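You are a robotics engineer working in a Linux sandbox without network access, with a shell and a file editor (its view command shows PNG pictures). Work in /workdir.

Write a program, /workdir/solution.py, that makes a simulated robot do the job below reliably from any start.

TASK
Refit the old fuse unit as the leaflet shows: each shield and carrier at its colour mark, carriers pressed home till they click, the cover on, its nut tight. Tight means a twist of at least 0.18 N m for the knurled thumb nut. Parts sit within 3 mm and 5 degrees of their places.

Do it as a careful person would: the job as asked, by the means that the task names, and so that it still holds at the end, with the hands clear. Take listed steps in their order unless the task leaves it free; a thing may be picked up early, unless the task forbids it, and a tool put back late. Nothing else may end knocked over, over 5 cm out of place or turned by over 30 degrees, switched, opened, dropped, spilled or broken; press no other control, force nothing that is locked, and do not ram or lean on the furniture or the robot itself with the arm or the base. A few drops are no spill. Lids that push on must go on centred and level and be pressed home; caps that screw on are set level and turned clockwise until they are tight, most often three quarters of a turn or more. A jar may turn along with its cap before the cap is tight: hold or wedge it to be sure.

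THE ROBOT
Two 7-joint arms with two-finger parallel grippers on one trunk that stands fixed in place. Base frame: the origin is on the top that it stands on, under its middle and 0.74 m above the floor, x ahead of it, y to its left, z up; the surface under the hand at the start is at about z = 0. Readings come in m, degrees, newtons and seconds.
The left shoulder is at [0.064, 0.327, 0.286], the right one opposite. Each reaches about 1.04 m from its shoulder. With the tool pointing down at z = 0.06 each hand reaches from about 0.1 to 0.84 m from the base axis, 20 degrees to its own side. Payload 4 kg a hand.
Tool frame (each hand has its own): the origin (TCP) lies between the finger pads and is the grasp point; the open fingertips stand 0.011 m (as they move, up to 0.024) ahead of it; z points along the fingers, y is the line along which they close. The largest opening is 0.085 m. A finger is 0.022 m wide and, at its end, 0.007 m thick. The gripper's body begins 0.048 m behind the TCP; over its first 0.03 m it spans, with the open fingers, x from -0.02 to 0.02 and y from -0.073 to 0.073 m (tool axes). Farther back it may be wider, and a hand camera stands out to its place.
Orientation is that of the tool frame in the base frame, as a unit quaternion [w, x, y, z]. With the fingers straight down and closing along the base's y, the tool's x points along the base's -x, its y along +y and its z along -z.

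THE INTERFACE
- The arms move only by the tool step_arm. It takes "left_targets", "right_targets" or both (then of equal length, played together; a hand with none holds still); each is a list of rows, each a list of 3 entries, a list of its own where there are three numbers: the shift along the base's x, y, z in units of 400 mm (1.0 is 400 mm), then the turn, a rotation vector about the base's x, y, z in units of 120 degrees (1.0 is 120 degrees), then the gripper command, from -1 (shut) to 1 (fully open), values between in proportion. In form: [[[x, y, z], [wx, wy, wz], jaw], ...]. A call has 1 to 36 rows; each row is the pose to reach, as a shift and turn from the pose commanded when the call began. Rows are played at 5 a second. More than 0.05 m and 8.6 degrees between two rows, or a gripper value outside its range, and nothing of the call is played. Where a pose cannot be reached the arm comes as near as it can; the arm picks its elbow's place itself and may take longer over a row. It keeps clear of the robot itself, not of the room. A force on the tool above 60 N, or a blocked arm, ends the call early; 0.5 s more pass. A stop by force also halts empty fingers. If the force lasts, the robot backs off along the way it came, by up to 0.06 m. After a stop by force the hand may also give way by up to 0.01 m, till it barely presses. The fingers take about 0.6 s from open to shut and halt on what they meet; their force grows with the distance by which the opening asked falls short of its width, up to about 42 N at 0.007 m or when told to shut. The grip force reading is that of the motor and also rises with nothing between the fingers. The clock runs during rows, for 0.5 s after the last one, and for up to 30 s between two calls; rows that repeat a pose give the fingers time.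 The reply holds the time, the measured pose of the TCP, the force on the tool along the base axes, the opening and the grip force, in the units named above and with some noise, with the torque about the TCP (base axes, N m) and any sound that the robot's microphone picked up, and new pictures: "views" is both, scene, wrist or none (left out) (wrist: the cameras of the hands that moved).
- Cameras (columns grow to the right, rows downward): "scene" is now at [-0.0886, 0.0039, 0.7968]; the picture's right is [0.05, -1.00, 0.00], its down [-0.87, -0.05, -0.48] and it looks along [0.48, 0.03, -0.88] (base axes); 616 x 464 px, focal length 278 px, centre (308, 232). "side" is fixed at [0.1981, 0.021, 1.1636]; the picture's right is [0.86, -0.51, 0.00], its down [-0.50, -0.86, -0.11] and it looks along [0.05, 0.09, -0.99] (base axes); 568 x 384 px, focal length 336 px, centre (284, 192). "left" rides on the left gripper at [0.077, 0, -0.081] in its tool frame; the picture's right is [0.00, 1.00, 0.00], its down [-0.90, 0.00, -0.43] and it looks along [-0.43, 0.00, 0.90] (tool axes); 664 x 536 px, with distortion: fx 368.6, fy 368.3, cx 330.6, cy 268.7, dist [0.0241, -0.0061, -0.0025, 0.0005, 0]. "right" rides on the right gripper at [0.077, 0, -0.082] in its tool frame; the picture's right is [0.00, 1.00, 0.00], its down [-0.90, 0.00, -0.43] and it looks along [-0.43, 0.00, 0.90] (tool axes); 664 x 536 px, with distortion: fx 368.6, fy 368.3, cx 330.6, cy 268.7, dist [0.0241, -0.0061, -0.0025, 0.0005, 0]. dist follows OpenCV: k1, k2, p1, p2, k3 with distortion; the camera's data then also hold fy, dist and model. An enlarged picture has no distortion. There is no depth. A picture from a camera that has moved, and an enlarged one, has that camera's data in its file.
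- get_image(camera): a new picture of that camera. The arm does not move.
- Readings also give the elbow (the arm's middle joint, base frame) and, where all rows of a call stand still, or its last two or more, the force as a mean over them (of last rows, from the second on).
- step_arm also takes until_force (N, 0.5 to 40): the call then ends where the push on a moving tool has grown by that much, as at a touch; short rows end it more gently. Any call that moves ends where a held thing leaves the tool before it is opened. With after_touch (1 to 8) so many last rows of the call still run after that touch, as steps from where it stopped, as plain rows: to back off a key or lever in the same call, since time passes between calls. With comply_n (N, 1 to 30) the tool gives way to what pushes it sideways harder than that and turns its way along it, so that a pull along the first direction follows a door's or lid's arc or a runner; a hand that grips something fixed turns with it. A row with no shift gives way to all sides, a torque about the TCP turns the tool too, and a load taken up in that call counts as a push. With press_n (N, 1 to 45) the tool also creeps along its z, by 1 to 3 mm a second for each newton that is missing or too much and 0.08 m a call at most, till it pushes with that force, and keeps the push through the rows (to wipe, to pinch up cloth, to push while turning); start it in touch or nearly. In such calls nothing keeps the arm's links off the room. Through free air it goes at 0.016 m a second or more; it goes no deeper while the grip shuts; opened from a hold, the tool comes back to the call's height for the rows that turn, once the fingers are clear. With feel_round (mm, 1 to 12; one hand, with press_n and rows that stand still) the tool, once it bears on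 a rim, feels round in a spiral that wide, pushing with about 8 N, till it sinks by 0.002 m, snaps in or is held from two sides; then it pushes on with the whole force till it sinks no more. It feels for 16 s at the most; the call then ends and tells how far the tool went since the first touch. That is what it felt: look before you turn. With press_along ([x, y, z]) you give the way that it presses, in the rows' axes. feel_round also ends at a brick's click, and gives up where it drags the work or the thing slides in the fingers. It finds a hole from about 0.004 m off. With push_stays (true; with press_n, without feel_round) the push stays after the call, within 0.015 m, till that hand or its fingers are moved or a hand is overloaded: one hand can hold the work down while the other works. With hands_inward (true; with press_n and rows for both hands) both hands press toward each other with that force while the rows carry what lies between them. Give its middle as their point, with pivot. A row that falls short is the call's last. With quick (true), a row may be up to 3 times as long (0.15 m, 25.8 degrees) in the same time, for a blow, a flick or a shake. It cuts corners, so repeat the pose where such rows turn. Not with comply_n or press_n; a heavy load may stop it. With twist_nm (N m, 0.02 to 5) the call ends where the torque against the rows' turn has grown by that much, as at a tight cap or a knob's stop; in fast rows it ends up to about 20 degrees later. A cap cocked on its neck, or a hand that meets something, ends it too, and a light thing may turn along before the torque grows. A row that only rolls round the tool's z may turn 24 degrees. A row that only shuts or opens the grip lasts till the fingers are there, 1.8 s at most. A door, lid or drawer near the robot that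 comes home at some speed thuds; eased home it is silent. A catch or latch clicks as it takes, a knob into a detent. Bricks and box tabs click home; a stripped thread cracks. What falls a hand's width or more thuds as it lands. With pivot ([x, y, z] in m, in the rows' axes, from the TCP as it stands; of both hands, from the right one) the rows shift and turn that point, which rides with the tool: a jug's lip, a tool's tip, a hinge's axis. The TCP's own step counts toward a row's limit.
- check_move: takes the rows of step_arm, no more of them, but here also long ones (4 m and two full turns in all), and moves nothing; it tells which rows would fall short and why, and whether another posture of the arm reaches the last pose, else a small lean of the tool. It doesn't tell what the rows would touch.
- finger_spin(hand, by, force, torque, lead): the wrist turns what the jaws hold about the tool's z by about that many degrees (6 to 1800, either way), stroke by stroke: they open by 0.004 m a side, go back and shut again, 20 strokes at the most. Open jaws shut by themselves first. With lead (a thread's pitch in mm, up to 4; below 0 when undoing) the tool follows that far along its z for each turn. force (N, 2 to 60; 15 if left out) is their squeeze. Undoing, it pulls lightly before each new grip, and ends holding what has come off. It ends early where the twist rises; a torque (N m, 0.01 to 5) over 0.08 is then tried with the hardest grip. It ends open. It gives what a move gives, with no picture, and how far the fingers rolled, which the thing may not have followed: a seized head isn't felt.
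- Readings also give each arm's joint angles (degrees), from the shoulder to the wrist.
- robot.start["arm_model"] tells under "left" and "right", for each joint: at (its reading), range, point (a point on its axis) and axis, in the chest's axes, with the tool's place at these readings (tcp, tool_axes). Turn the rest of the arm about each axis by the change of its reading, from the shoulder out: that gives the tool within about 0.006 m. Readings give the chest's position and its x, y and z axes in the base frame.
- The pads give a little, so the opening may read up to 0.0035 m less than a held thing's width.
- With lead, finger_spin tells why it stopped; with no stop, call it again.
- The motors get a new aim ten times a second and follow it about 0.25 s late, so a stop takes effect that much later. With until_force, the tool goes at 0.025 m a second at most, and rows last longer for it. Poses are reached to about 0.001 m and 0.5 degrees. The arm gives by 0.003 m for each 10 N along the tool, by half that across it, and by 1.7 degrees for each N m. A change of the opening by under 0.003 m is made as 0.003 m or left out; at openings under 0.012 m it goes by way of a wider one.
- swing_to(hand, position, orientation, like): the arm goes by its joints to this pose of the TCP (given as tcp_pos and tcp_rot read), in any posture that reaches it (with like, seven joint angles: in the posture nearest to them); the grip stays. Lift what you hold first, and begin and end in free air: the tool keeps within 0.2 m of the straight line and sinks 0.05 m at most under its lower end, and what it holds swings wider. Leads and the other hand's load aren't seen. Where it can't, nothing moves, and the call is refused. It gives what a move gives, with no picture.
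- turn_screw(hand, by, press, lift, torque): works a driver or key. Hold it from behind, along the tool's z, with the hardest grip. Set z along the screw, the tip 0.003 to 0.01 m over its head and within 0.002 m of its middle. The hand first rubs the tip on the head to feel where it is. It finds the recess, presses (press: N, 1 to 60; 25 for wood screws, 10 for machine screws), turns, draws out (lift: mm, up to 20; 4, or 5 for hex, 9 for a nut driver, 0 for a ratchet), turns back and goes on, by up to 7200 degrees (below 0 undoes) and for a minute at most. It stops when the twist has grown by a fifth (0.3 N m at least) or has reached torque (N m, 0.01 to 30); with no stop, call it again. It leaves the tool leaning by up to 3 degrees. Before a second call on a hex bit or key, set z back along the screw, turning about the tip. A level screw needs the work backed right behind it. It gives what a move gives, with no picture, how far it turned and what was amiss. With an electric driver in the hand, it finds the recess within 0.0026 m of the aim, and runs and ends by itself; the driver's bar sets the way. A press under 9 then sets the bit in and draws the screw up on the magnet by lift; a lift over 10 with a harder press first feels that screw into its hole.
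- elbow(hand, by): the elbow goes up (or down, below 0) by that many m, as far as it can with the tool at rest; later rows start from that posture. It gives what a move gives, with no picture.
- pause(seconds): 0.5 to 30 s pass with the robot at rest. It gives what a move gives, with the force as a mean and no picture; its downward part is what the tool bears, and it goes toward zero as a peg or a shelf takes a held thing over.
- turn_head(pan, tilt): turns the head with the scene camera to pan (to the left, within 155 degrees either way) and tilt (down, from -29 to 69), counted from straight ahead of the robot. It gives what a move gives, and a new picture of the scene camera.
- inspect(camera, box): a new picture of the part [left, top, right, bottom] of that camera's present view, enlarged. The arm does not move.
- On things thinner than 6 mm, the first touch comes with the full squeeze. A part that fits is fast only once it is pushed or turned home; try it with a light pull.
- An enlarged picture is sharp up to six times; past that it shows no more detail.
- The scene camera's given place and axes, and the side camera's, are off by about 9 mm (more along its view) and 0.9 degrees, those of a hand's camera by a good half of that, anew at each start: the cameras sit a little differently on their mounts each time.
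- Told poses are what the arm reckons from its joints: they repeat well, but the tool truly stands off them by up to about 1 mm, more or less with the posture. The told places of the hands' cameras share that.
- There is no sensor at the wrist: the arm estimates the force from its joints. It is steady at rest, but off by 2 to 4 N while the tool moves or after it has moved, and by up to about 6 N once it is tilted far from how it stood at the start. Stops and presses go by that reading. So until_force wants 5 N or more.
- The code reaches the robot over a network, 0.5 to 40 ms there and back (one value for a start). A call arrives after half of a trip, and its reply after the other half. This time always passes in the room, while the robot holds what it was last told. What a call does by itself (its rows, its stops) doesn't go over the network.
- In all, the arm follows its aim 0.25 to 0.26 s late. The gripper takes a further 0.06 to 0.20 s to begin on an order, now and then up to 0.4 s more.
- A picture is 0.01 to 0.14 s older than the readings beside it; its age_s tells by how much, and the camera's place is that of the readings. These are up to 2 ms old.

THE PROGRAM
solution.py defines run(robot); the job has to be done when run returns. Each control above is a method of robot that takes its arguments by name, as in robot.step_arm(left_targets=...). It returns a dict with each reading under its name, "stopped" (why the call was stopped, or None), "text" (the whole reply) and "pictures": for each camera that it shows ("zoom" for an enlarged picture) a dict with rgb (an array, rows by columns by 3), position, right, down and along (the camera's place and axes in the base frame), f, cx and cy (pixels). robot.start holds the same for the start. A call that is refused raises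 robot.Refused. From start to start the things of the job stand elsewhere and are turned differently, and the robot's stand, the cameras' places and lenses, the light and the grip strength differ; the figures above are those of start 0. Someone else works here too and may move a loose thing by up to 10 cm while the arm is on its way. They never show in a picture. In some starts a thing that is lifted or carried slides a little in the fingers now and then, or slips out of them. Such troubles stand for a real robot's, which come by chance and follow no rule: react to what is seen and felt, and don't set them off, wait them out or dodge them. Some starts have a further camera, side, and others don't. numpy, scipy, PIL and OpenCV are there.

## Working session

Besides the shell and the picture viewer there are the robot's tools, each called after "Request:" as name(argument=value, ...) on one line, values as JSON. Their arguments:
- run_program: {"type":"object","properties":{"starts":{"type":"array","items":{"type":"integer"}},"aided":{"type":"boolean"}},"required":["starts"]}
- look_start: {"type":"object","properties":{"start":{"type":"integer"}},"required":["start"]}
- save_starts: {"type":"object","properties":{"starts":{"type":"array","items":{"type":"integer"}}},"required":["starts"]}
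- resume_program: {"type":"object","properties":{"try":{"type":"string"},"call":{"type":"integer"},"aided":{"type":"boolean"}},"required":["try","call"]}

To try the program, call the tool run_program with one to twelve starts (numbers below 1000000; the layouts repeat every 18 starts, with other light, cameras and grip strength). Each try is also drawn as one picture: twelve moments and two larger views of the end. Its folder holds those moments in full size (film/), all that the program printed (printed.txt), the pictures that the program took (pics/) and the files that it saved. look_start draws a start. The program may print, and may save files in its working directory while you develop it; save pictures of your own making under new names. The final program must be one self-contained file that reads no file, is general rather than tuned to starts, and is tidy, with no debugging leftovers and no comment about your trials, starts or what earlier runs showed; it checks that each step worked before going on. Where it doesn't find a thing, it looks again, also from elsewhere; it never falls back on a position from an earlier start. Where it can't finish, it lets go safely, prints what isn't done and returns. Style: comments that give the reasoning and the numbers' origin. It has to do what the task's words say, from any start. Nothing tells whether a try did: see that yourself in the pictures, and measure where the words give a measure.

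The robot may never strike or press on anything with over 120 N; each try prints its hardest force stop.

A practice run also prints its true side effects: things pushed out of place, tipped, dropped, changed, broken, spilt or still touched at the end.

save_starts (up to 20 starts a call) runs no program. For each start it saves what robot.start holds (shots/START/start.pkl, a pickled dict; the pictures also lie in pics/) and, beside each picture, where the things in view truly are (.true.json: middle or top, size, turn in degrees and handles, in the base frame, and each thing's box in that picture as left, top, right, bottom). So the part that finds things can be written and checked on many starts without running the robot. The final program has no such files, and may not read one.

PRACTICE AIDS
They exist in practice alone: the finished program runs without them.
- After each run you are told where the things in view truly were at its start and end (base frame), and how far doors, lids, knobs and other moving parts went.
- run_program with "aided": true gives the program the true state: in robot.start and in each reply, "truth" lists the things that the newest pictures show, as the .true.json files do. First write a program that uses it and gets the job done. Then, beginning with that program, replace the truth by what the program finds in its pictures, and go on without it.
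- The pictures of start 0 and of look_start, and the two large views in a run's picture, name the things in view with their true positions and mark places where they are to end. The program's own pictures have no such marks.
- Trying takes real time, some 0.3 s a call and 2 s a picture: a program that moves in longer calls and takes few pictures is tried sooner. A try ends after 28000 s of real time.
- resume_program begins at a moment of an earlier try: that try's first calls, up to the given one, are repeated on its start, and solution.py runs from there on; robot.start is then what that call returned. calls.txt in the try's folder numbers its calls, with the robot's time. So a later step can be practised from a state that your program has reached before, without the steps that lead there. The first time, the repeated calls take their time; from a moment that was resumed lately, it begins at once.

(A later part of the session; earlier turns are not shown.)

```bash
cd /workdir && cat src/d_sight.py && cat src/e_find.py
```

```text
# ---------------------------------------------------------------------------- pictures

# Colour classes. FITTED (a part in its seat) and SUPPORT (holder or cover) are painted in afterwards.
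UNKNOWN, FITTED, SUPPORT, TEAL, SHADE, PALE, CREAM, WOOD, BROWN, RED, YELLOW, GREEN, BLUE = range(13)
HUES = {RED: "red", YELLOW: "yellow", GREEN: "green", BLUE: "blue"}


def camera_pose(picture):
    """The told pose of a camera: x to the picture's right, y down it, z along the view."""
    return frame_of(picture["position"], picture["right"], picture["along"])


def fill(canvas, outline, value):
    if len(outline):
        cv2.fillConvexPoly(canvas, np.rint(outline * 8).astype(np.int32), value, shift=3)


@dataclass(eq=False)
class Camera:
    """A pinhole camera."""
    pose: np.ndarray
    lens: np.ndarray
    size: tuple

    @property
    def eye(self):
        return self.pose[:3, 3]

    def project(self, local):
        """Pixels of points given in the camera's frame."""
        return (local / np.maximum(local[..., 2:], 1 * MM)) @ self.lens[:2].T

    def pixels(self, points):
        return self.project((points - self.eye) @ self.pose[:3, :3])

    def inside(self, pixels, border=0):
        return ((pixels >= border) & (pixels <= np.subtract(self.size, 1 + border))).all(-1)

    def ground(self, pixel, height):
        """Where a pixel's ray passes a height."""
        ray = self.pose[:3, :3] @ np.linalg.solve(self.lens, [*pixel, 1])
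        return self.eye + ray * (height - self.eye[2]) / min(ray[2], -0.01)

    def grain(self, point):
        """The size of a pixel at a point."""
        return max((point - self.eye) @ self.pose[:3, 2], 0.02) / self.lens[0, 0]

    def sample(self, layer, points):
        """A layer of the picture's size, read where these points show; zero out of view."""
        pixels = self.pixels(points)
        nearest = np.clip(np.rint(pixels), 0, np.subtract(self.size, 1)).astype(int)
        return layer[nearest[..., 1], nearest[..., 0]] * self.inside(pixels)

    def hull(self, corners):
        """The outline of a convex body in the picture, cut off 15 mm before the lens."""
        local = (corners - self.eye) @ self.pose[:3, :3]
        ahead = local[:, 2] > 15 * MM
        if not ahead.any():
            return np.zeros((0, 2), np.float32)
        if not ahead.all():
            front = local[ahead, None]
            spans = local[~ahead] - front
            local = np.vstack([local[ahead], *(front + spans * (15 * MM - front[..., 2:]) / spans[..., 2:])])
        return cv2.convexHull(self.project(local).astype(np.float32))[:, 0]

    def steep(self, angle):
        """The pixels whose rays are within this angle of straight down."""
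        columns, rows = np.meshgrid(*map(np.arange, self.size))
        rays = normed(np.dstack([columns, rows, np.ones_like(rows)]) @ inverse(self.lens).T)
        return rays @ self.pose[2, :3] < -math.cos(angle)

    def silhouette(self, solids):
        """The pixels that the solids cover; the camera's own housing is left out."""
        mask = np.zeros(self.size[::-1], np.uint8)
        for solid in solids:
            if solid.distance(self.eye) > 0:
                fill(mask, self.hull(solid.corners), 1)
        return mask > 0

    def top_view(self, layer, middle, half_width, grain):
        """A camera at the same eye that looks straight down on a square, and the layer as it sees it.

        In its picture a thing keeps its shape when it is shifted on the table, so one drawing
        of the thing can be slid over the picture.
        """
        size = 2 * round(half_width / grain)
        focal = (self.eye[2] - middle[2]) / grain
        camera = Camera(frame_of(self.eye, (1, 0, 0), -UP), np.diag([focal, focal, 1.0]), (size, size))
        camera.lens[:2, 2] = size / 2 - camera.pixels(middle)
        warp = self.lens @ self.pose[:3, :3].T @ camera.pose[:3, :3] @ inverse(camera.lens)
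        return camera, cv2.warpPerspective(layer, warp, camera.size,
                                           flags=cv2.INTER_NEAREST | cv2.WARP_INVERSE_MAP)


class View(Camera):
    """A picture without lens distortion, and the camera that took it."""

    def __init__(self, picture, correction=None):
        lens = np.array([[picture["f"], 0, picture["cx"]],
                         [0, picture.get("fy", picture["f"]), picture["cy"]], [0, 0, 1]], float)
        self.image = np.asarray(picture["rgb"], np.float32)
        self.told = camera_pose(picture)
        super().__init__(self.told if correction is None else self.told @ correction,
                         lens, self.image.shape[1::-1])
        if picture.get("dist") is not None:
            maps = cv2.initUndistortRectifyMap(lens, np.array(picture["dist"], float), None,
                                               lens, self.size, cv2.CV_32FC1)
            self.image = cv2.remap(self.image, *maps, cv2.INTER_CUBIC, borderMode=cv2.BORDER_REPLICATE)

    @cached_property
    def tints(self):
        """Log ratios red/green and blue/green, and log brightness, each less the table's own.

        The table is the one large teal surface. Measuring against it takes out the camera's
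        colour cast and exposure; what is colourless then reads about 0.24 in the first ratio.
        """
        smooth = np.maximum(cv2.GaussianBlur(self.image, (0, 0), 0.7), 0)
        red, green, blue = np.log(smooth + 4).transpose(2, 0, 1)
        tints = np.dstack([red - green, blue - green, green])
        teal = tints[(np.abs(tints[..., 0] + 0.3) < 0.18) & (np.abs(tints[..., 1]) < 0.16) & (green > 4.2)]
        return tints - (np.median(teal, 0) if len(teal) > 2000 else np.float32([-0.24, 0, 5.2]))

    @cached_property
    def classes(self):
        """Each pixel's colour class. The limits lie midway between the things' measured tints."""
        red, blue, light = self.tints.transpose(2, 0, 1)
        strength = np.hypot(red - 0.24, blue)
        hue = np.degrees(np.arctan2(-blue, red - 0.24))
        warm = (strength > 0.36) & (hue > -25) & (hue < 120)
        rules = [(UNKNOWN, light + np.maximum(np.maximum(red - 0.24, blue), 0) < -1.5),
                 (BLUE, (blue > 0.25) & (red < 0)), (GREEN, (blue < -0.2) & (red < 0.05)),
                 (RED, warm & (hue < 22)), (BROWN, warm & (light < -0.9)),
                 (YELLOW, warm & (hue > 72) & (strength > 0.5)), (WOOD, warm),
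                 (CREAM, (red > 0.12) & (blue < -0.1)), (PALE, red > 0.12),
                 # Lit by the table alone, the sides of a grey part look just like the table in shadow.
                 (SHADE, (np.abs(blue) < 0.25) & (light < -0.4)), (TEAL, np.abs(blue) < 0.25)]
        return np.select([rule for _, rule in rules], [name for name, _ in rules], UNKNOWN).astype(np.uint8)

    @cached_property
    def table(self):
        return np.isin(self.classes, (TEAL, SHADE))


def slide(camera, evidence, patches):
    """Slide a drawing over the evidence in a top view: the best score, and its shift in pixels.

    The drawing is made of solids, each painted over the last with its weights for the layers
    of the evidence.
    """
    outlines = [camera.hull(solid.corners) for solid, _ in patches]
    corner = np.floor(np.vstack(outlines).min(0))
    width, height = np.ceil(np.vstack(outlines).max(0) - corner).astype(int) + 1
    if max(width, height) > min(camera.size):
        return -np.inf, np.zeros(2)
    drawing = np.zeros((height, width, evidence.shape[2]), np.float32)
    for outline, (_, weights) in zip(outlines, patches):
        fill(drawing, outline - corner, weights)
    _, score, _, spot = cv2.minMaxLoc(cv2.matchTemplate(evidence, drawing, cv2.TM_CCORR))
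    return score, spot - corner


def best_pose(camera, evidence, patches, poses):
    """Slide a drawing in each of these poses: the best score, and the pose that it was slid to."""
    slides = [(*slide(camera, evidence, [(solid.at(pose), weights) for solid, weights in patches]), pose)
              for pose in poses]
    score, shift, pose = max(slides, key=lambda found: found[0])
    place = pose[:3, 3]
    return score, frame(camera.ground(camera.pixels(place) + shift, place[2]) - place) @ pose


def layers(classes, *tables):
    """Layers of evidence: for each table, the worth that it gives to each pixel's class."""
    return np.dstack([np.float32([table.get(name, 0) for name in range(BLUE + 1)])[classes]
                      for table in tables])


def find_edges(view, edges, pose, reach, screens):
    """Look for a model's edges within `reach` pixels across where they should show.

    Gives the model points, the directions of the search, how far along those directions the
    edges lie in the picture, and how plain each is, from 0 to 1.
    """
    rays = normed(carried(inverse(pose), view.eye) - edges["point"])
    facing = np.einsum("nfi,ni->nf", edges["faces"], rays)
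    # A crease beside a face seen nearly edge-on would be mistaken for the outline next to it.
    seen = (facing.max(1) > 0) & ((facing.min(1) <= 0) | (edges["crease"] & (facing.min(1) > 0.3)))
    # A rounded edge shows where the ray grazes it.
    grazing = normed(np.cross(rays, edges["along"]))
    grazing *= np.sign((grazing * edges["faces"].sum(1)).sum(1))[:, None]
    own = edges["point"] + edges["rounding"][:, None] * grazing
    points = carried(pose, own)
    seen &= view.inside(view.pixels(points), reach + 3)
    for solid in screens:
        seen &= ~solid.hides(view.eye, points)
    edges, own, points = edges[seen], own[seen], points[seen]
    if not len(edges):
        return own, np.zeros((0, 2)), np.zeros(0), np.zeros(0)
    pixels = view.pixels(points)
    along, dark = (view.pixels(points + edges[key] @ pose[:3, :3].T * MM) - pixels for key in ("along", "dark"))
    along = normed(along)
    across = along[:, ::-1] * [1, -1]
    steps = np.arange(-2 * reach - 3, 2 * reach + 4) / 2
    lines = pixels[:, None] + across[:, None] * steps[:, None]
    profile = sum(cv2.remap(view.image, (lines + side * along[:, None]).astype(np.float32), None,
                            cv2.INTER_LINEAR) for side in (-1.2, 0, 1.2)) / 3
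    change = profile[:, 4:] - profile[:, :-4]
    brighter = change.mean(2)
    # A change of colour counts for more than one of brightness, which a shadow also gives.
    strength = np.linalg.norm(2 * (change - brighter[..., None]) + brighter[..., None], axis=2)
    strength *= brighter * (dark * across).sum(1)[:, None] <= 0
    before, middle, after, steps = strength[:, :-2], strength[:, 1:-1], strength[:, 2:], steps[3:-3]
    peaks = middle * (middle >= before) * (middle > after)
    pick = np.arange(len(edges)), np.argmax(np.sqrt(peaks) * np.exp(-(steps / reach) ** 2), 1)
    fine = (before - after)[pick] / np.minimum((before + after - 2 * middle)[pick], -1e-3) / 4
    found = (pixels * across).sum(1) + steps[pick[1]] + np.clip(fine, -0.5, 0.5)
    # Grain alone gives peaks of up to about 8 grey levels.
    return own, across, found, np.clip((peaks[pick] - 8) / 25, 0, 1)


def fit_edges(view, edges, pose, spread, screens, axes=np.eye(4)):
    """The pose, near this one, in which a model's edges lie best on those in a view.

    `spread` tells how far it may be off, along and about the given axes; screens(pose) gives
    the solids that may hide edges. Also gives the share of the edges that fit in the end.
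    """
    local = inverse(axes) @ pose
    values = np.zeros(6)
    wide = int(np.clip(1.5 * spread[:3].max() / view.grain(pose[:3, 3]), 4, 10))
    for reach in (wide, wide, 3, 3):
        points, across, found, plain = find_edges(view, edges, pose, reach, screens(pose))

        def misses(guess):
            return (view.pixels(carried(axes @ nudged(local, guess), points)) * across).sum(1) - found

        miss = misses(values)
        slopes = np.column_stack([(misses(values + step) - miss) / 0.01 for step in np.diag(spread * 0.01)])
        change = np.zeros(6)
        for tolerance in (reach / 2, reach / 3, reach / 4):
            # Points on one edge err together, so each counts as if good to 1 pixel only.
            weights = plain / (1 + ((miss + slopes @ change) / tolerance) ** 2)
            change = -np.linalg.solve(slopes.T * weights @ slopes + np.eye(6),
                                      slopes.T * weights @ miss + values / spread)
        values = values + change * spread
        pose = axes @ nudged(local, values)
    hits = np.minimum(2 * plain, 1) * (np.abs(misses(values)) < 1.2)
    return pose, hits.sum() / max(len(hits), 20)


def nudged(pose, values):
    """A pose shifted along, and turned about, the axes of the frame that it is given in."""
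    return frame(pose[:3, 3] + values[:3], values[3:6]) @ frame(-pose[:3, 3]) @ pose


def spread_of(shift, turn):
    return np.append(np.multiply(shift, MM), np.multiply(turn, DEG))


# ---------------------------------------------------------------------------- finding things

def sight_unit(view, near=None):
    """The unit's rough pose: a cream face with a dark switch at one end, and the table round it."""
    middle = np.array([0.3, 0, FACE_HEIGHT]) if near is None else near[:3, 3]
    camera, classes = view.top_view(view.classes, middle, *((0.7, 5 * MM) if near is None else (0.33, 2 * MM)))
    evidence = layers(classes, {CREAM: 1, PALE: 0.2, TEAL: -1, SHADE: -1}, {BROWN: 1, RED: 1, CREAM: -1, TEAL: -1},
                      dict.fromkeys(HUES, 1))
    face = Solid(frame((*CASE.pose[:2, 3], 0)), CASE.half * [1, 1, 0])
    patches = [(face.grown(np.array([0.04, 0.04, 0])), (-0.3, 0, 0)), (face, (1, 0, 0)), (SWITCH, (0, 2, 0))]
    patches += [(mark, (0, 0, 3)) for mark in MARKS]
    poses = ([yawed(yaw * DEG, middle) for yaw in range(0, 360, 3)] if near is None
             else [near @ yawed(yaw * DEG) for yaw in np.arange(-4, 4.5, 1)])
    score, pose = best_pose(camera, evidence, patches, poses)
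    return pose if score * camera.grain(middle) ** 2 > 0.012 else None    # a third of the face's area


def sight_leaflet(view, classes):
    """The leaflet's pose, by its foot: a white band with the table before it and at both ends."""
    middle = np.array([0.5, 0, 0])
    camera, classes = view.top_view(classes, middle, 0.75, 4 * MM)
    evidence = layers(classes, {TEAL: -1, SHADE: -1, PALE: 1, CREAM: 0.5})
    width = LEAFLET_HALF_WIDTH
    patches = [(box((-30, 20), (-width - 30, width + 30), (0, 0)), -0.4), (box((0, 30), (-width, width), (0, 0)), 1)]
    score, pose = best_pose(camera, evidence, patches, [yawed(yaw * DEG, middle) for yaw in range(-40, 41, 2)])
    return pose if score * camera.grain(middle) ** 2 > 0.008 else None    # 0.019 with all of it in view


def locate_unit(view, near):
    """The unit's exact pose in the view of a camera that may be off by a centimetre and a degree."""
    # An error along the view changes the unit's size in the picture, so several heights are tried.
    for height in (0, -8, 8, -16, 16):
        pose = sight_unit(view, raised(near, height * MM))
        if pose is None:
            continue
        for tilt in (0.3, 0.9, 0.9):
            pose, share = fit_edges(view, UNIT_EDGES, pose, spread_of((3, 3, 8), (tilt, tilt, 1)),
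                                    lambda at: placed([STUD, SWITCH, LEVER], at, MM))
        # A true fit takes in nearly all edges; one that is a pocket's width off at one end, about half.
        if share > 0.75:
            return pose
    raise Setback("the unit cannot be made out")


def calibrate(sightings, unit):
    """A hand camera's correction and the unit's true pose, from where several views show the unit.

    The camera is off by about 5 mm and half a degree. The unit lies level at a known height.
    Each view adds errors of its own, mostly from the arm's posture.
    """
    spread = np.append(spread_of((5, 5, 5), (0.6, 0.6, 0.6)), spread_of((30, 30, 0.3), (0.03, 0.03, 3)))
    noise = spread_of((0.4, 0.4, 0.4), (0.2, 0.1, 0.1))

    def unknowns(shares):
        values = shares * spread
        return frame(values[:3], values[3:6]), nudged(unit, values[6:])

    def misses(shares):
        correction, pose = unknowns(shares)
        steps = [inverse(pose) @ view.told @ correction @ inverse(view.pose) @ seen for view, seen in sightings]
        return np.concatenate([shares] + [np.append(step[:3, 3], rotation_vector(step)) / noise for step in steps])

    return unknowns(least_squares(misses, np.zeros(12)).x)


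def fit_thing(view, kind, pose, spread, screens=(), axes=np.eye(4)):
    """Refine a thing's pose by its edges."""
    return fit_edges(view, kind.edges, pose, spread, lambda at: [*placed(kind.cores, at), *screens], axes)


def fit_load(view, kind, tool, held, opening, lifted):
    """How a held part sits in the tool frame, or None if that can't be seen.

    The pads centre it and square it, but it may slide and turn between them. To the slanting camera
    a slide along the fingers looks much like one across them. So the place across them is taken while
    the part still stands at its known height, and what changes once it is lifted is put down to its
    weight. What lies behind it has edges too, so the fit is begun from several places.
    """
    screens = placed(finger_solids(opening), tool, 0.5 * MM)
    if lifted:
        searches = [(itertools.product((0,), (-1, 1, 3), (0,)), spread_of((0.4, 0.4, 2), (0.2, 2, 0.2))),
                    (itertools.product(range(-12, 13, 3), (-3, 0, 3, 7, 11), (-24, -12, 0, 12, 24)),
                     spread_of((2, 0.5, 3), (0.2, 6, 0.2)))]
    else:
        searches = [(itertools.product((-2, 0, 2), (0,), (0,)), spread_of((1.5, 0.5, 0.3), (0.2, 1.5, 0.2)))]
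    for starts, spread in searches:
        fits = [fit_thing(view, kind, tool @ nudged(held, spread_of((x, 0, z), (0, turn, 0))), spread, screens, tool)
                for x, z, turn in starts]
        pose, share = max(fits, key=lambda fit: fit[1])
        if share > 0.6:
            return inverse(tool) @ pose
    return None


def coverage(view, evidence, solids):
    """The mean evidence within the solids' outline where there is any, and the share where there is."""
    within = evidence[view.silhouette([solid.grown(-view.grain(solid.pose[:3, 3])) for solid in solids])]
    whole = cv2.contourArea(view.hull(solids[0].corners))
    known = np.count_nonzero(within)
    return within.sum() / max(known, 1), min(known / max(0.8 * whole, 1), 1)


@dataclass
class Blob:
    """A patch of one colour in a picture."""
    area: int
    middle: np.ndarray
    extent: int
    cut_off: float       # the share of its outline that borders on what can't be seen


def blobs(classes, hue):
    """The patches of a colour, largest first, without the thin fringes that edges have."""
    mask = cv2.morphologyEx((classes == hue).astype(np.uint8), cv2.MORPH_OPEN, np.ones((4, 4), np.uint8))
    unseen = np.pad(classes == UNKNOWN, 5, constant_values=True)
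    _, labels, stats, middles = cv2.connectedComponentsWithStats(mask)
    for index in 1 + np.argsort(-stats[1:, cv2.CC_STAT_AREA]):
        hull = cv2.convexHull(cv2.findNonZero((labels == index).astype(np.uint8)))
        ring = np.zeros(unseen.shape, np.uint8)
        cv2.polylines(ring, [hull + 5], True, 1, 8)
        cv2.fillConvexPoly(ring, hull + 5, 0)
        yield Blob(stats[index, cv2.CC_STAT_AREA], middles[index], max(stats[index, 2:4]), unseen[ring > 0].mean())


def sight_large(view, classes, kind, known):
    """The cover or the holder, if enough of it shows. Its last known pose is tried first."""
    own, likely = (BROWN, {PALE: 0.6, CREAM: 0.6, WOOD: 0.2}) if kind is COVER else (WOOD, {BROWN: 0.2})
    table = {TEAL: -1, SHADE: -1, own: 1, **likely}
    evidence = layers(classes, table)[..., 0]
    height = kind.half[2]
    starts = [] if known is None else [known.pose]
    for blob in itertools.islice(blobs(classes, own), 2):
        place = view.ground(blob.middle, height)
        if blob.area * view.grain(place) ** 2 > 0.004:
            camera, seen = view.top_view(classes, place, 0.27, 2.5 * MM)
            patches = [(kind.solids[0].grown(8 * MM), -0.5), (kind.solids[0], 1)]
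            pose = best_pose(camera, layers(seen, table), patches,
                             [yawed(yaw * DEG, place) for yaw in range(0, 180, 5)])[1]
            starts.append(best_pose(camera, layers(seen, table), patches,
                                    [pose @ yawed(yaw * DEG) for yaw in range(-3, 4)])[1])
    for start in starts:
        pose, share = fit_thing(view, kind, start, spread_of((5, 5, 0.5), (0.1, 0.1, 3)))
        filled, shown = coverage(view, evidence, placed(kind.solids, pose))
        if filled > 0.6 and share > 0.35 and shown > (0.15 if known and start is known.pose else 0.5):
            return Thing(kind, "", pose, share * shown, view.grain(pose[:3, 3]))
    return None


def slotted(view, pose):
    """Whether a flat shield in this pose shows its two slots.

    By its outline a shield is easily taken for an upright carrier, whose top bears print instead.
    """
    x, y = np.meshgrid(np.arange(-9.0, 10), np.arange(-23.0, 24))
    face = np.dstack([x, y, np.full_like(x, 6 * np.sign(pose[2, 2]))]) * MM
    darkness = -view.sample(view.image.max(2), carried(pose, face)).astype(np.float32)
    slots = np.float32((np.abs(x) < 5.5) & (np.abs(np.abs(y) - 15) < 2))[2:-2, 2:-2]
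    return cv2.matchTemplate(darkness, slots, cv2.TM_CCOEFF_NORMED).max() > 0.68


def collared(view, pose):
    """Whether a nut that lies flat in this pose has its collar up; then it would not take the thread.

    Its outline is the same either way. But its top is plain, while the collar draws a ring: along
    the radii, the log brightness bends by up to 0.04 on the one and by 0.09 or more on the other.
    """
    spokes = np.column_stack([circle(24), np.zeros(24)])[:, None] * np.arange(5, 11.1, 0.5)[:, None] * MM
    pixels = view.pixels(pose[:3, 3] + NUT.half[2] * UP + spokes).astype(np.float32)
    light = np.log(cv2.remap(cv2.GaussianBlur(view.image.sum(2), (0, 0), 0.6), pixels, None, cv2.INTER_LINEAR) + 30)
    return np.median(np.abs(light[:, 4:] + light[:, :-4] - 2 * light[:, 2:-2]).max(1)) > 0.065


def explain_blob(view, classes, hue, kinds, blob, stands):
    """The part, and its way of lying, that best accounts for a patch of colour."""
    own = (PALE, CREAM) if hue == PALE else (hue,)
    body = {TEAL: -1, SUPPORT: -1, WOOD: -1, CREAM: -1, SHADE: 0.2 if hue == PALE else -1, **dict.fromkeys(own, 1)}
    # The blades are thin, yet they alone tell a lying carrier from an upright one, so brass weighs much.
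    blade = {TEAL: -0.5, YELLOW: 1 if hue == YELLOW else 3, WOOD: 2, BROWN: 1}
    centre = view.ground(blob.middle, 20 * MM)
    camera, seen = view.top_view(classes, centre, blob.extent * view.grain(centre) / 2 + 45 * MM, 1.5 * MM)
    evidence = layers(seen, body, blade)
    guesses = []
    for kind in kinds:
        # A ring round the body counts against more of the same colour. The drawing gains half
        # a pixel all round, so the body is drawn that much smaller.
        patches = [(kind.solids[0].grown(3 * MM), (-0.5, 0)), *((solid, (0, 1)) for solid in kind.solids[1:]),
                   (kind.solids[0].grown(-0.6 * MM), (1, 0))]
        for rest in kind.rests:
            lopsided = kind is not SHIELD and (rest is ON_SIDE or rest is ON_END)
            yaws = [0] if kind is NUT and rest is not ON_END else range(0, 360 if lopsided else 180, 12)
            for place, odds in stands(view, kind, rest, blob.middle):
                score, pose = best_pose(camera, evidence, patches, [yawed(yaw * DEG, place) @ rest for yaw in yaws])
                guesses.append((score * odds, kind, rest, pose))
    guesses = sorted((guess for guess in guesses if guess[0] > 0), key=lambda guess: -guess[0])[:4]
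    found = []
    evidence = layers(classes, body)[..., 0]
    for score, kind, rest, pose in guesses:
        spread = spread_of((3, 3, 0.3), (0.3, 0.3, 8))
        pose, share = fit_thing(view, kind, pose, spread)
        if kind is NUT and rest is FLAT and collared(view, pose):
            pose, share = fit_thing(view, NUT, NUT.resting(OVER, *pose[:2, 3], NUT.lowest(pose)), spread)
        filled, shown = coverage(view, evidence, [kind.solids[0].at(pose)])
        flat_shield = kind is SHIELD and rest is FLAT
        if filled > 0.5 and shown > 0.5 and (not flat_shield or slotted(view, pose)):
            whole = min(shown / 0.9, 1) * min(1.15 - 1.5 * blob.cut_off, 1)
            match = share * filled * whole * score / guesses[0][0]
            found.append((match + 0.3 * flat_shield, Thing(kind, HUES.get(hue, ""), pose, match, view.grain(centre))))
    return max(found, key=lambda entry: entry[0])[1] if found else None


def whiteness(view, thing):
    """About 2 for a white part and -2 for a grey one, by its upper face.

    Against the table round it, white measures 0.2 to 0.5 in log brightness and grey -0.2 to 0.
    White is also the warmer: 0.27 in log red/blue, to grey's 0.19. In a very bright picture
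    white loses both leads, but it alone burns out.
    """
    solid = thing.solids()[0]
    corners = solid.grown(-2 * MM).corners
    top = np.zeros(view.size[::-1], np.uint8)
    fill(top, view.hull(corners[np.argsort(corners[:, 2])[4:]]), 1)
    face, table = view.tints[top > 0], view.tints[view.silhouette([solid.grown(45 * MM)]) & view.table]
    if not len(face):
        return 0.0
    red, blue, light = np.median(face[face[:, 2] >= np.median(face[:, 2])], 0)
    light -= np.percentile(table[:, 2], 70) if len(table) else 0
    burnt = (view.image[top > 0].min(1) > 240).mean()
    return float((light - 0.1) / 0.2 + (red - blue - 0.23) / 0.04 + 2.5 * burnt)


def sight_parts(view, classes, stands, hue, kinds):
    """The parts of one colour class, and of these kinds, in a view. What is found is wiped out of `classes`."""
    things = []
    # Two parts of one class may run together in one patch, hence the second pass.
    for _ in range(2):
        for blob in blobs(classes, hue):
            grain = view.grain(view.ground(blob.middle, 20 * MM))
            if blob.area * grain ** 2 < 300 * MM * MM or blob.extent * grain > 0.17 or blob.cut_off > 0.45:
                continue
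            thing = explain_blob(view, classes, hue, kinds, blob, stands)
            if thing is not None and thing.match > 0.35:
                if hue == PALE:
                    thing.add_shades((whiteness(view, thing),))
                thing.colour = "" if thing.kind is NUT else thing.colour
                classes[view.silhouette(thing.solids(2.5 * MM))] = UNKNOWN
                things.append(thing)
        if not things:
            break
    return things
```

```bash
cd /workdir && cat src/f_bench.py
```

```text
# ---------------------------------------------------------------------------- the workplace

CELL = 10 * MM
# Tints of the six colour marks, as View.tints gives them.
MARK_TINTS = {"white": (0.26, 0, 0.45), "grey": (0.24, 0.08, -0.1), "red": (1.4, -0.1, -1.1),
              "green": (-0.5, -0.5, -0.15), "blue": (-0.8, 0.65, -0.5), "yellow": (0.42, -1.2, 0.25)}


class Bench:
    """All that has been seen of the table, and of the things on it."""

    def __init__(self, arms):
        self.arms = arms
        self.unit = self.leaflet = None
        self.things = []
        # A grid over the table: which cells belong to it, and which were seen to be bare.
        x, y = np.meshgrid(np.arange(-0.1, 0.76, CELL), np.arange(-1.1, 1.1, CELL), indexing="ij")
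        self.cells = np.dstack([x, y, np.zeros_like(x)])
        self.table = np.ones(x.shape, bool)
        self.bare = np.zeros(x.shape, bool)

    def known(self, kind, colour=""):
        """The best sighting of a thing, or None."""
        return max((thing for thing in self.things if (thing.kind, thing.colour) == (kind, colour)),
                   key=lambda thing: (thing.seated, thing.match), default=None)

    def covered(self):
        return any(thing.seated and thing.kind is COVER for thing in self.things)

    def forget(self, thing):
        self.things = [other for other in self.things if other is not thing]

    def fixtures(self):
        """The mast, the arms' feet, the unit and the leaflet, each with a margin for its place."""
        solids = placed(MAST + [solid for arm in self.arms for solid in arm.chain.foot], frame(), 6 * MM)
        if self.leaflet is None:
            # Before the first look: nothing is taller than the stud, but for the leaflet at the back.
            return solids + [box((0, 720), (-900, 900), (0, 110)), box((390, 720), (-900, 900), (0, 270))]
        return solids + placed(UNIT_SOLIDS, self.unit) + placed(LEAFLET_SOLIDS, self.leaflet, 15 * MM)

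    def surroundings(self, but=None):
        """All that stands still, but for one thing."""
        return [TABLE, WALL] + self.fixtures() + [solid for thing in self.things if thing is not but
                                                  for solid in thing.solids(0 if thing.seated else 1 * MM)]

    def obstacles(self, arm, others, but=None):
        """What an arm must keep clear of, with the other arm in the posture `others`."""
        other, = (each for each in self.arms if each is not arm)
        return self.surroundings(but) + placed(other.chain.solids(others, FULL_OPENING), frame(), 25 * MM)

    def footprint(self, solids):
        """The cells under the solids."""
        mask = np.zeros(self.bare.shape, np.uint8)
        origin = self.cells[0, 0]
        axes = np.array([self.cells[0, 1] - origin, self.cells[1, 0] - origin]) / CELL ** 2
        for solid in solids:
            fill(mask, cv2.convexHull(np.float32((solid.corners - origin) @ axes.T))[:, 0], 1)
        return mask > 0

    def standing(self):
        """The cells on which something is known to stand."""
        low = [solid for solid in self.fixtures() if solid.corners[:, 2].min() < 0.05]
        return self.footprint(low + [solid for thing in self.things for solid in thing.solids()])

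    def within_reach(self):
        """The cells that an arm reaches with its tool pointing down, and from which it reaches the unit."""
        spans = [np.linalg.norm(self.cells[..., :2] - place[:2], axis=2)
                 for place in (self.unit[:3, 3], *(arm.chain.shoulder for arm in self.arms))]
        return (spans[0] < 0.75) & (np.minimum(spans[1], spans[2]) < 0.75)

    def unseen(self):
        """The patches of the table, large enough for a part, that no picture has shown."""
        behind_leaflet = box((0, 500), (-LEAFLET_HALF_WIDTH, LEAFLET_HALF_WIDTH), (0, 0)).at(self.leaflet)
        unseen = self.table & self.within_reach() & ~(self.bare | self.standing() | self.footprint([behind_leaflet]))
        return cv2.morphologyEx(unseen.astype(np.uint8), cv2.MORPH_OPEN, np.ones((2, 2), np.uint8)) > 0

    def free_spots(self, room):
        """Places with so much bare table all round, and the room that each really has."""
        free = CELL * cv2.distanceTransform((self.bare & ~self.standing()).astype(np.uint8), cv2.DIST_L2, 5)
        spots, free = self.cells[::4, ::4], free[::4, ::4]
        return spots[free > room], free[free > room]

    def outline_table(self, view):
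        """Take the table's extent from a view of all of it: the hull of its larger teal patches."""
        teal = cv2.morphologyEx(view.sample(view.table, self.cells).astype(np.uint8),
                                cv2.MORPH_OPEN, np.ones((7, 7), np.uint8))
        if teal.any():
            fill(teal, cv2.convexHull(cv2.findNonZero(teal))[:, 0], 1)
            self.table = teal > 0

    def follow_leaflet(self, view):
        """Find the leaflet in the head camera's whole picture, unless its last place fits that as well."""
        last, self.leaflet = self.leaflet, None
        classes = self.cleaned(view)
        self.leaflet = sight_leaflet(view, classes)

        def conflicts(pose):
            """How many pixels show the table within its outline, or white outside it."""
            within = view.silhouette(placed(LEAFLET_SOLIDS, pose))
            return np.count_nonzero(np.where(within, classes == TEAL, classes == PALE))

        # With an arm before its foot, anything white may pass for it. A shift of 10 mm is about 600 pixels.
        if last is not None and (self.leaflet is None or conflicts(self.leaflet) > conflicts(last) - 600):
            self.leaflet = last

    def unit_outline(self, view):
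        """The pixels that show the unit itself, rather than the cover on it."""
        cover = self.known(COVER).solids(-3 * MM) if self.covered() else []
        return view.silhouette(placed([CASE, BOARD], self.unit, 6 * MM)) & ~view.silhouette(cover)

    def may_bear_carrier(self, shield):
        """Whether a seated shield's own carrier is missing, or lies loose on it."""
        carrier = self.known(CARRIER, shield.colour)
        return carrier is None or (not carrier.seated and np.linalg.norm(carrier.place - shield.place) < 45 * MM)

    def cleaned(self, view):
        """The view's colour classes without what could be mistaken for a loose thing."""
        classes = view.classes.copy()
        on_table = np.zeros(classes.shape, np.uint8)
        columns, rows = cv2.convexHull(cv2.findNonZero(self.table.astype(np.uint8)))[:, 0].T
        fill(on_table, view.hull(self.cells[rows, columns]), 1)
        robot = placed(MAST, frame(), 8 * MM) + [solid for arm in self.arms for solid in
                                                 arm.chain.foot + arm.chain.solids(arm.posture, arm.opening)]
        if self.leaflet is not None:
            corners = [solid.corners for solid in placed(LEAFLET_SOLIDS, self.leaflet, 8 * MM)]
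            fill(on_table, view.hull(np.vstack(corners)), 0)
        classes[(view.silhouette(robot) | (on_table == 0)) & ~view.table] = UNKNOWN
        # At a flat angle, parts hide each other and their places are uncertain.
        classes[~view.steep(56 * DEG)] = UNKNOWN
        hidden = [solid.grown(1.5 * MM) for arm in self.arms for solid in arm.hand_solids()]
        hidden += placed([SWITCH, LEVER, *MARKS], self.unit, 2 * MM)
        classes[self.unit_outline(view) & np.isin(classes, (WOOD, BROWN))] = CREAM
        # With the cover on, the seated parts don't show, and the nut may sit on the stud.
        if not self.covered():
            hidden += placed([STUD], self.unit, 2 * MM)
            for thing in self.things:
                # A part may have fallen onto a seated one, so other colours stay.
                if thing.seated and not (thing.kind is SHIELD and self.may_bear_carrier(thing)):
                    others = [hue for hue in HUES if hue != hue_of(thing)] + [PALE] * (hue_of(thing) in HUES)
                    classes[view.silhouette(thing.solids(2 * MM)) & ~np.isin(classes, others)] = FITTED
        classes[view.silhouette(hidden)] = UNKNOWN
        return classes

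    def stands(self, view, kind, rest, pixel):
        """Where a part's middle may be if it shows at this pixel, and the odds: one for each level that bears it."""
        height = kind.resting(rest, 0, 0, 0)[2, 3]
        upright = kind is CARRIER and rest is FLAT
        # Only after a fall would a part stand on a narrow face, or lie on top of something.
        odds = 1 if rest is FLAT or (kind is CARRIER and rest is ON_SIDE) else 0.8
        # Besides on a top: in a pocket, on a shield, or with the blades in a shield's or the holder's slots.
        in_unit = [-4] if kind is SHIELD and rest is FLAT else [-10, -4, 8] if upright else [8]
        supports = [(CASE.at(self.unit), [0, *in_unit])]
        supports += [(thing.solids()[0], [-18, 0] if upright and thing.kind is HOLDER else [0])
                     for thing in self.things if thing.kind in (HOLDER, COVER)]
        if kind is NUT and rest is FLAT:
            supports.append((STUD.at(self.unit), [-2.5]))
        on_table = view.ground(pixel, height)
        places = [(on_table, odds)] if all(solid.grown(UP).distance(on_table) > 0 for solid, _ in supports) else []
        for solid, offsets in supports:
            for offset in offsets:
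                place = view.ground(pixel, solid.corners[:, 2].max() + offset * MM + height)
                if solid.grown(UP).distance(place) < 3 * MM:
                    places.append((place, odds * (1 if offset < 0 else 0.85)))
        return places

    def study(self, view, small=True):
        """Bring the list of things up to date with a view. Gives the things found in it."""
        classes = self.cleaned(view)
        self.bare |= view.sample(np.isin(classes, (TEAL, SHADE)), self.cells) & self.table
        evidence = classes.copy()
        large = [sight_large(view, classes, kind, self.known(kind)) for kind in (HOLDER, COVER)
                 if not (self.known(kind) and self.known(kind).seated)]
        found = self.merge(view, evidence, [thing for thing in large if thing], (HOLDER, COVER))
        if not small:
            return found
        # Wood and brown would pass for a carrier's brass blades, and the cover's dull sheen for a grey part.
        sheen = np.isin(classes, (BROWN, PALE, CREAM)) & ((classes != CREAM) | (view.tints[..., 2] < 0.1))
        for kind, own in ((HOLDER, np.isin(classes, (WOOD, BROWN))), (COVER, sheen)):
            if self.known(kind):
                classes[view.silhouette(self.known(kind).solids(3 * MM)) & own] = SUPPORT
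        # Yellow comes last, when the brass blades of the other carriers have been wiped out.
        parts = [part for hue in (RED, GREEN, BLUE, PALE, YELLOW) for part in
                 sight_parts(view, classes, self.stands, hue, (SHIELD, CARRIER) + (NUT,) * (hue == YELLOW))]
        # Where the brass nut mirrors the light, its top looks like wood, or as pale as the unit's face.
        classes[np.isin(classes, (WOOD, CREAM)) & ~self.unit_outline(view)] = YELLOW
        parts += sight_parts(view, classes, self.stands, YELLOW, (NUT,))
        return found + self.merge(view, evidence, parts, (SHIELD, CARRIER, NUT))

    def merge(self, view, classes, found, kinds):
        """Weigh new sightings against old ones of these kinds; drop what is seen to be gone."""
        seated = [thing for thing in self.things if thing.seated]
        fresh = [new for new in found
                 if not any(old.kind is new.kind and apart(old.pose, new.pose)[0] < 8 * MM for old in seated)]
        for old in [thing for thing in self.things if thing.kind in kinds and not thing.seated]:
            own = hue_of(old)
            table = {**dict.fromkeys((TEAL, WOOD) if own == PALE else (TEAL, SHADE, WOOD, CREAM), -1), own: 1}
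            filled, shown = coverage(view, layers(classes, table)[..., 0], old.solids()[:1])
            rivals = [new for new in fresh if hue_of(new) == own and (
                old.kind in (HOLDER, COVER) or np.linalg.norm(new.place - old.place) < 30 * MM)]
            if shown > 0.4 and filled < -0.5:
                self.forget(old)
            elif any(new.trust > 0.7 * old.trust for new in rivals):
                self.forget(old)
                for new in rivals:
                    new.add_shades(old.shades)
            else:
                for new in rivals:
                    fresh.remove(new)
                    old.add_shades(new.shades)
        self.things += fresh
        self.drop_doubles(0.6)
        return found

    def drop_doubles(self, below):
        """There is one of each part. A second sighting may be its pale twin, but a faint one is a mistake."""
        self.things = [thing for thing in self.things
                       if thing.match > below or thing is self.known(thing.kind, thing.colour)]

    def screens(self):
        """What may hide the unit's edges or a part's."""
        return (placed([STUD, SWITCH, LEVER], self.unit, 1 * MM)
                + [solid.grown(1.5 * MM) for arm in self.arms for solid in arm.hand_solids()])

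    def measure_unit(self, view):
        """The unit's pose as this view has it, which takes in the small errors of the arm's posture.

        The parts that are in their seats count with it, in place of the edges that they cover.
        """
        seated = [(thing.kind, inverse(self.unit) @ thing.pose) for thing in self.things if thing.seated]
        edges = UNIT_EDGES
        for kind, pose in seated:
            body = kind.solids[0].at(pose)
            covered = signed_distance(edges["point"], body.pose, body.half, np.asarray(False)) < 3 * MM
            edges = np.concatenate([edges[~covered], moved_edges(kind.edges, pose)])
        cores = [core for kind, pose in seated for core in placed(kind.cores, pose)]
        loose = self.screens() + [solid for thing in self.things if not thing.seated for solid in thing.solids(1 * MM)]
        pose, share = fit_edges(view, edges, self.unit, spread_of((1, 1, 0.4), (0.15, 0.15, 0.2)),
                                lambda at: placed(cores, at) + loose)
        if share < 0.4:
            raise Setback("the unit cannot be made out")
        return pose

    def read_marks(self, views):
        """The colours of the six ways: the one-to-one match with the marks' tints."""
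        costs = np.zeros((len(MARKS), len(MARK_TINTS)))
        for view, (row, mark) in itertools.product(views, enumerate(MARKS)):
            inner = mark.at(self.unit).grown(np.array([-3, -2.5, 0]) * MM)
            if view.inside(view.pixels(inner.corners)).all():
                tint = np.median(view.tints[view.silhouette([inner])], 0)
                costs[row] += np.linalg.norm(np.array(list(MARK_TINTS.values())) - tint, axis=1)
        return [list(MARK_TINTS)[column] for column in linear_sum_assignment(costs)[1]]


def hue_of(thing):
    """The colour class of a thing's body."""
    by_kind = {HOLDER: WOOD, COVER: BROWN, NUT: YELLOW}
    return by_kind.get(thing.kind) or {name: hue for hue, name in HUES.items()}.get(thing.colour, PALE)
```

```bash
cd /workdir && cat src/i_job.py
```

```text
# ---------------------------------------------------------------------------- the job

THREAD_PITCH = 0.8   # millimetres; the nut goes down 5.4 mm in 6.7 turns
TIGHTENING = 0.25    # N m; the job asks for 0.18
SEATED = 1.6 * MM    # how far off its seat's height a part may feel; the arm itself is off by up to 1 mm


def in_seat(kind, pose, seat):
    """Whether a part stands upright within a seat's outline, either way round, at whatever height."""
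    step = inverse(seat) @ pose
    upright = abs(step[2, 2]) if kind.reversible else step[2, 2]
    return np.linalg.norm(step[:2, 3]) < 4 * MM and upright > math.cos(6 * DEG)


class Job(Scout):
    """Takes the parts, one by one, to their seats."""

    def __init__(self, robot):
        super().__init__(robot)
        self.colours = None      # of the six ways
        self.felt = [-0.5 * MM]  # how high over their seats fitted parts have felt; the pads give by this much
        self.attempt = None      # the arm, and the tool pose that it is now making for

    def seat(self, kind, colour):
        way = WAYS[self.colours.index(colour)] * MM if colour else 0
        return self.bench.unit @ frame((way, 0, kind.seat_height))

    def undone(self):
        """The parts that are not yet fitted, in the leaflet's order."""
        return [part for part in PARTS if not (self.bench.known(*part) and self.bench.known(*part).seated)]

    # ------------------------------------------------------------------------ taking a part

    def come_over(self, thing, move):
        arm = move.pick.arm
        self.attempt = arm, thing.pose @ inverse(move.pick.grip.pose)
        arm.set_fingers(move.pick.opening)
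        self.travel(arm, move.start)

    def approach(self, thing, seat):
        """Bring a hand over a part, and see it there with a hand's camera. Gives the part and its move."""
        part = thing.kind, thing.colour
        move = self.planner.next_move(thing, seat)
        for _ in range(4):
            self.come_over(thing, move)
            # The part may have been moved in the meantime, so only what is seen now counts.
            before, before.match = thing, 0.0
            seen = self.bench.study(move.pick.arm.look())
            if not any(each is self.bench.known(*part) and each.match > FAINT for each in seen):
                self.peek(before.place)
            self.bench.forget(before)
            thing = self.find(*part)
            move = self.planner.next_move(thing, seat)
            if np.linalg.norm(thing.place - before.place) < 25 * MM:
                self.come_over(thing, move)
                return thing, move
        raise Setback(f"the {thing} is not seen in the same place twice")

    def take(self, thing, pick):
        """Come down round a part, grip it and lift it."""
        arm, tool = pick.arm, thing.pose @ inverse(pick.grip.pose)
        arm.line(frame(pick.lift) @ tool)
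        if not arm.dip(tool):
            raise Setback(f"the fingers met something by the {thing}")
        arm.settle(tool)
        arm.set_fingers(0)
        if abs(arm.opening - pick.grip.width) > 2.5 * MM:
            arm.set_fingers(pick.opening)
            raise Setback(f"the fingers did not close on the {thing}")
        # The pads have centred and squared it; along them it sits where the hand really came to.
        held = pick.grip.pose.copy()
        held[[0, 2], 3] = (inverse(arm.pose) @ thing.pose)[[0, 2], 3]
        self.bench.forget(thing)
        arm.load, arm.grip = thing, replace(pick.grip, pose=held)
        self.measure_load(arm, arm.look(), lifted=False)
        arm.retreat()

    def measure_load(self, arm, view, lifted=True):
        """Find how the load now sits in the fingers. Gives how far it has slid and turned, if it shows."""
        before = arm.grip.pose
        held = fit_load(view, arm.load.kind, arm.pose, before, arm.opening, lifted)
        if held is None:
            return math.inf, math.inf
        arm.grip = replace(arm.grip, pose=held)
        return apart(before, held)

    # ------------------------------------------------------------------------ putting it down

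    def carry(self, arm, move):
        self.attempt = arm, move.goal @ inverse(arm.grip.pose)
        self.travel(arm, move.end)

    def height_over(self, arm, goal):
        return (arm.pose @ arm.grip.pose)[2, 3] - goal[2, 3]

    def lower(self, arm, goal, hover, force=TOUCH):
        """Lower the load toward a goal until it bears."""
        tool = goal @ inverse(arm.grip.pose)
        arm.line(raised(tool, RISE))
        # The arm strays by up to 1 mm on its way; a halt just before the touch takes that out.
        if arm.dip(raised(tool, hover)):
            arm.settle(raised(tool, hover))
            arm.dip(raised(arm.pose, -hover), force, stride=3 * MM)
            arm.bear_down(force)

    def let_go(self, arm):
        thing = arm.unload()
        self.bench.things.append(thing)
        arm.set_fingers(arm.grip.width + SPARES[-1])
        arm.retreat()
        return thing

    def stand_down(self, arm, goal):
        """Stand the load on a free spot."""
        # Where it can't be seen how the load sits, it may hang lower than it did.
        slack = 5 * MM if self.measure_load(arm, arm.look())[0] < math.inf else 20 * MM
        self.lower(arm, goal, slack)
        if self.height_over(arm, goal) > slack:
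            self.bench.bare &= np.linalg.norm(self.bench.cells - goal[:3, 3], axis=2) > 0.06
            raise Setback(f"the spot for the {arm.load} is not free")
        self.let_go(arm)

    def aim(self, arm, goal):
        """Measure the load and its seat in one view, so that the camera's errors cancel. Gives the seat."""
        thing, view = arm.load, arm.look()
        slid, turned = self.measure_load(arm, view)
        # A crooked grip would tilt the fingers onto the unit; the nut must lie on the wrist's axis.
        if slid > 8 * MM or turned > (3 if thing.kind is NUT else 10) * DEG:
            raise Setback(f"the {thing} has slid in the fingers")
        if thing.kind is COVER:
            return goal    # it hides the unit
        error = self.bench.measure_unit(view) @ inverse(self.bench.unit)
        if thing.kind is CARRIER:
            # Its blades go through the shield, which has half a millimetre of play in its pocket.
            shield = error @ self.bench.known(SHIELD, thing.colour).pose
            pose, share = fit_thing(view, SHIELD, shield, spread_of((0.6, 0.6, 0.1), (0.1, 0.1, 0.6)),
                                    self.bench.screens())
            error = pose @ inverse(shield) @ error if share > 0.4 else error
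        return error @ goal

    def enter(self, arm, goal):
        """Bring the load into its seat, by sight and then by feel."""
        kind = arm.load.kind
        entered = kind.bears + max(SEATED, (kind.misses - kind.bears) / 4 * (kind is CARRIER))
        # The slots' chamfers guide the blades only under a firmer push.
        force = 14 if kind is CARRIER else TOUCH
        for _ in range(3):
            self.lower(arm, self.aim(arm, goal), kind.misses + 4 * MM, force)
            if entered < self.height_over(arm, goal) < kind.misses + 3 * MM:
                arm.bear_down(force, rows=6, feel_round=3)
            if kind is COVER and SEATED / 2 < self.height_over(arm, goal) < 5 * MM:
                # An end may ride on one of the ribs that flank it; a turn to and fro lets it drop.
                arm.rows(np.outer([0.5, 1, 0.5, 0, -0.5, -1, -0.5, 0, 0], [0, 0, 0, 0, 0, DEG]), press_n=force)
            if self.height_over(arm, goal) > entered:
                # It may be in all the same, and have slid down in the fingers on the way.
                self.measure_load(arm, arm.look())
            if self.height_over(arm, goal) < entered:
                return
            arm.retreat()
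        raise Setback(f"the {arm.load} does not go in")

    # ------------------------------------------------------------------------ driving it home

    def check(self, arm, thing, seat):
        """Make sure by sight that a part is in its seat, now that the hand has left it."""
        pose, share = fit_thing(arm.look(), thing.kind, raised(seat, thing.kind.bears),
                                spread_of((2, 2, 2), (0.5, 0.5, 2)), self.bench.screens())
        if share < 0.4 or not in_seat(thing.kind, pose, seat) or apart(pose, seat)[1] > 4 * DEG:
            arm.fallen = thing
            self.bench.forget(thing)
            raise Setback(f"the {thing} is not in its seat")

    def start_thread(self, arm):
        """Give the nut a first turn about its own axis, so that it is on the thread when the hand leaves it."""
        nut = nudged(arm.pose @ arm.grip.pose, spread_of((0, 0, 0), (0, 0, -45)))
        arm.line(nut @ inverse(arm.grip.pose), press_n=5)

    def screw_down(self, arm, seat):
        """Spin the nut down its thread and tighten it."""
        # The fingertips stay 4 mm over the cover; the pads are long enough for all of the nut's way.
        place = seat[:3, 3] + (tip_reach(2 * NUT.half[0]) - NUT.grip_depth) * UP
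        postures = self.planner.spinning_postures(arm, place)
        if not len(postures):
            raise Setback(f"the {arm.side} arm has no room to turn the nut")
        opening = 2 * NUT.half[0] + 10 * MM
        arm.set_fingers(opening)
        self.travel(arm, postures[0])
        tool = frame_of(place, arm.pose[:3, 0], -UP)
        arm.line(raised(tool, RISE))
        # Left to itself, finger_spin winds the wrist to its limit, which swings the elbow far aside.
        # So it is asked for one stroke at a time; the thread takes about 20.
        for stroke in range(32):
            if not arm.dip(tool):
                raise Setback("the fingers met something by the nut")
            # A weak grip may slip on the tight nut before the twist is reached; then a little less will do.
            arm.call(self.robot.finger_spin, hand=arm.side, by=120, lead=THREAD_PITCH,
                     torque=TIGHTENING if stroke < 26 else 0.2)
            # It is tight when a whole new stroke meets the twist at once.
            if "rose to the torque" in arm.reply["text"] and arm.reply["fingers rolled"] < 25:
                break
        else:
            raise Setback("the nut does not come tight")
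        # The wrist's torque reading wanders by 0.15 N m, so turn on until the hardest grip slips.
        arm.line(tool)
        arm.set_fingers(0)
        arm.shift((0, 0, 0), (0, 0, -90 * DEG))
        arm.set_fingers(opening)
        arm.retreat()

    def press(self, arm, kind, seat):
        """Press on a part's top with the shut fingertips. Gives how high it then stands over its seat."""
        top = carried(seat, (22 * MM * (kind is COVER), 0, kind.half[2]))    # between stud and handle
        tool = frame_of(top + tip_reach(0) * UP, arm.pose[:3, 0], -UP)
        arm.set_fingers(0)
        arm.line(raised(tool, arm.pose[2, 3] - tool[2, 3]))
        arm.dip(raised(tool, kind.bears))
        arm.bear_down(TOUCH)

        def height():
            # What all parts have in common is an error in the unit's height, not in theirs.
            return arm.pose[2, 3] - tool[2, 3] - np.median(self.felt)

        # Push fits take up to 45 N. A carrier that gives no click under all of that, and yet stands
        # at its seat's height, has clicked before. Other parts only get a second, firmer touch.
        unlatched = kind is CARRIER
        for force in (25, 35, 45, 45) if unlatched else (14,):
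            if height() < kind.bears + 4 * MM and (unlatched or height() > SEATED / 2):
                arm.bear_down(force, rows=8)
                unlatched &= "snap" not in str(arm.reply.get("heard"))
        found = height()
        arm.retreat()
        return found

    def secure(self, arm, thing, seat):
        """With the empty hand over a part that is in its seat: see that it is, and drive it home."""
        self.check(arm, thing, seat)
        if thing.kind is NUT:
            self.screw_down(arm, seat)
        height = self.press(arm, thing.kind, seat)
        if not -2 * SEATED < height < SEATED:
            raise Setback(f"the {thing} stands {height / MM:.1f} mm over its seat")
        self.felt.append(height + np.median(self.felt))
        thing.pose, thing.seated = seat, True
        self.planner.failed.clear()

    # ------------------------------------------------------------------------ the whole job

    def advance(self, kind, colour):
        """Move a part on by one step: to its seat if it can go there, else to a free spot."""
        self.glance()
        seat, thing = self.seat(kind, colour), self.find(kind, colour)
        if in_seat(kind, thing.pose, seat) and thing.place[2] < seat[2, 3] + kind.bears + 2.5 * MM:
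            move = self.planner.next_move(thing, seat)
            self.come_over(thing, move)
            self.secure(move.pick.arm, thing, seat)
            return
        thing, move = self.approach(thing, seat)
        arm = move.pick.arm
        self.take(thing, move.pick)
        self.glance()
        self.carry(arm, move)
        if not move.final:
            self.stand_down(arm, move.goal)
            return
        self.enter(arm, move.goal)
        if kind is NUT:
            self.start_thread(arm)
        self.let_go(arm)
        self.secure(arm, thing, seat)

    def note(self, reason):
        """Tell of a setback, and keep the planner from making for the same pose again."""
        print(f"Trying again: {reason}")
        if self.attempt:
            self.planner.failed.append(self.attempt)
        self.attempt = None

    def empty(self, arm):
        """Bring a hand back into free air, and stand its load on a free spot."""
        for _ in range(5):
            try:
                arm.retreat()
                if arm.load:
                    self.glance()
                    move = self.planner.way_down(arm, self.seat(arm.load.kind, arm.load.colour))
                    if move is None:
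                        raise Setback(f"no free spot for the {arm.load}")
                    self.carry(arm, move)
                    self.stand_down(arm, move.goal)
                return
            except TROUBLES as reason:
                self.note(reason)
        # With no way to a chosen spot, the table right below will do, but only if it is bare.
        spots = self.bench.free_spots(0.06)[0]
        if not arm.load or not (np.linalg.norm((spots - arm.pose[:3, 3])[:, :2], axis=1) < 0.03).any():
            raise Setback(f"the {arm.side} hand cannot be brought clear")
        arm.dip(raised(arm.pose, -arm.pose[2, 3]))
        self.let_go(arm)

    def recover(self):
        """After a setback: get the hands empty and clear, and look for what has fallen."""
        for arm in self.arms:
            self.empty(arm)
            fallen, arm.fallen = arm.fallen, None
            if fallen:
                self.peek(fallen.place * [1, 1, 0])

    def work(self):
        """Fit the parts kind by kind. A part that gives trouble waits until the others have had their turn."""
        moves, setbacks = dict.fromkeys(PARTS, 0), dict.fromkeys(PARTS, 0)

        def remoteness(part):
            """How far a part lies from the hand that is at work."""
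            thing = self.bench.known(*part)
            arm = max(self.arms, key=lambda each: effort(each.posture, self.planner.parked[each]))
            return np.linalg.norm(thing.place - arm.pose[:3, 3]) if thing else math.inf

        while undone := self.undone():
            part = min((part for part in undone if part[0] is undone[0][0]),
                       key=lambda part: (setbacks[part], remoteness(part)))
            if setbacks[part] > 8:
                return
            try:
                if setbacks[part] > 1:
                    self.survey()
                self.advance(*part)
                # No part takes more than four moves, unless something on the table has been misread.
                moves[part] += 1
                if moves[part] > 3 and part in self.undone():
                    raise Setback(f"the {name_of(*part)} gets no nearer to its seat")
            except TROUBLES as reason:
                self.note(reason)
                setbacks[part] += 1
                self.recover()

    def do(self):
        for _ in range(3):
            try:
                self.colours = self.prepare()
                break
            except TROUBLES as reason:
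                self.note(reason)
        else:
            return
        self.work()
        self.park(self.arms)


def run(robot):
    job = Job(robot)
    try:
        job.do()
    except TROUBLES as reason:
        print(f"Stopped: {reason}")
    undone = [name_of(*part) for part in job.undone()]
    print("Not done: " + ", ".join(undone) if undone else "The fuse unit is refitted.")
```

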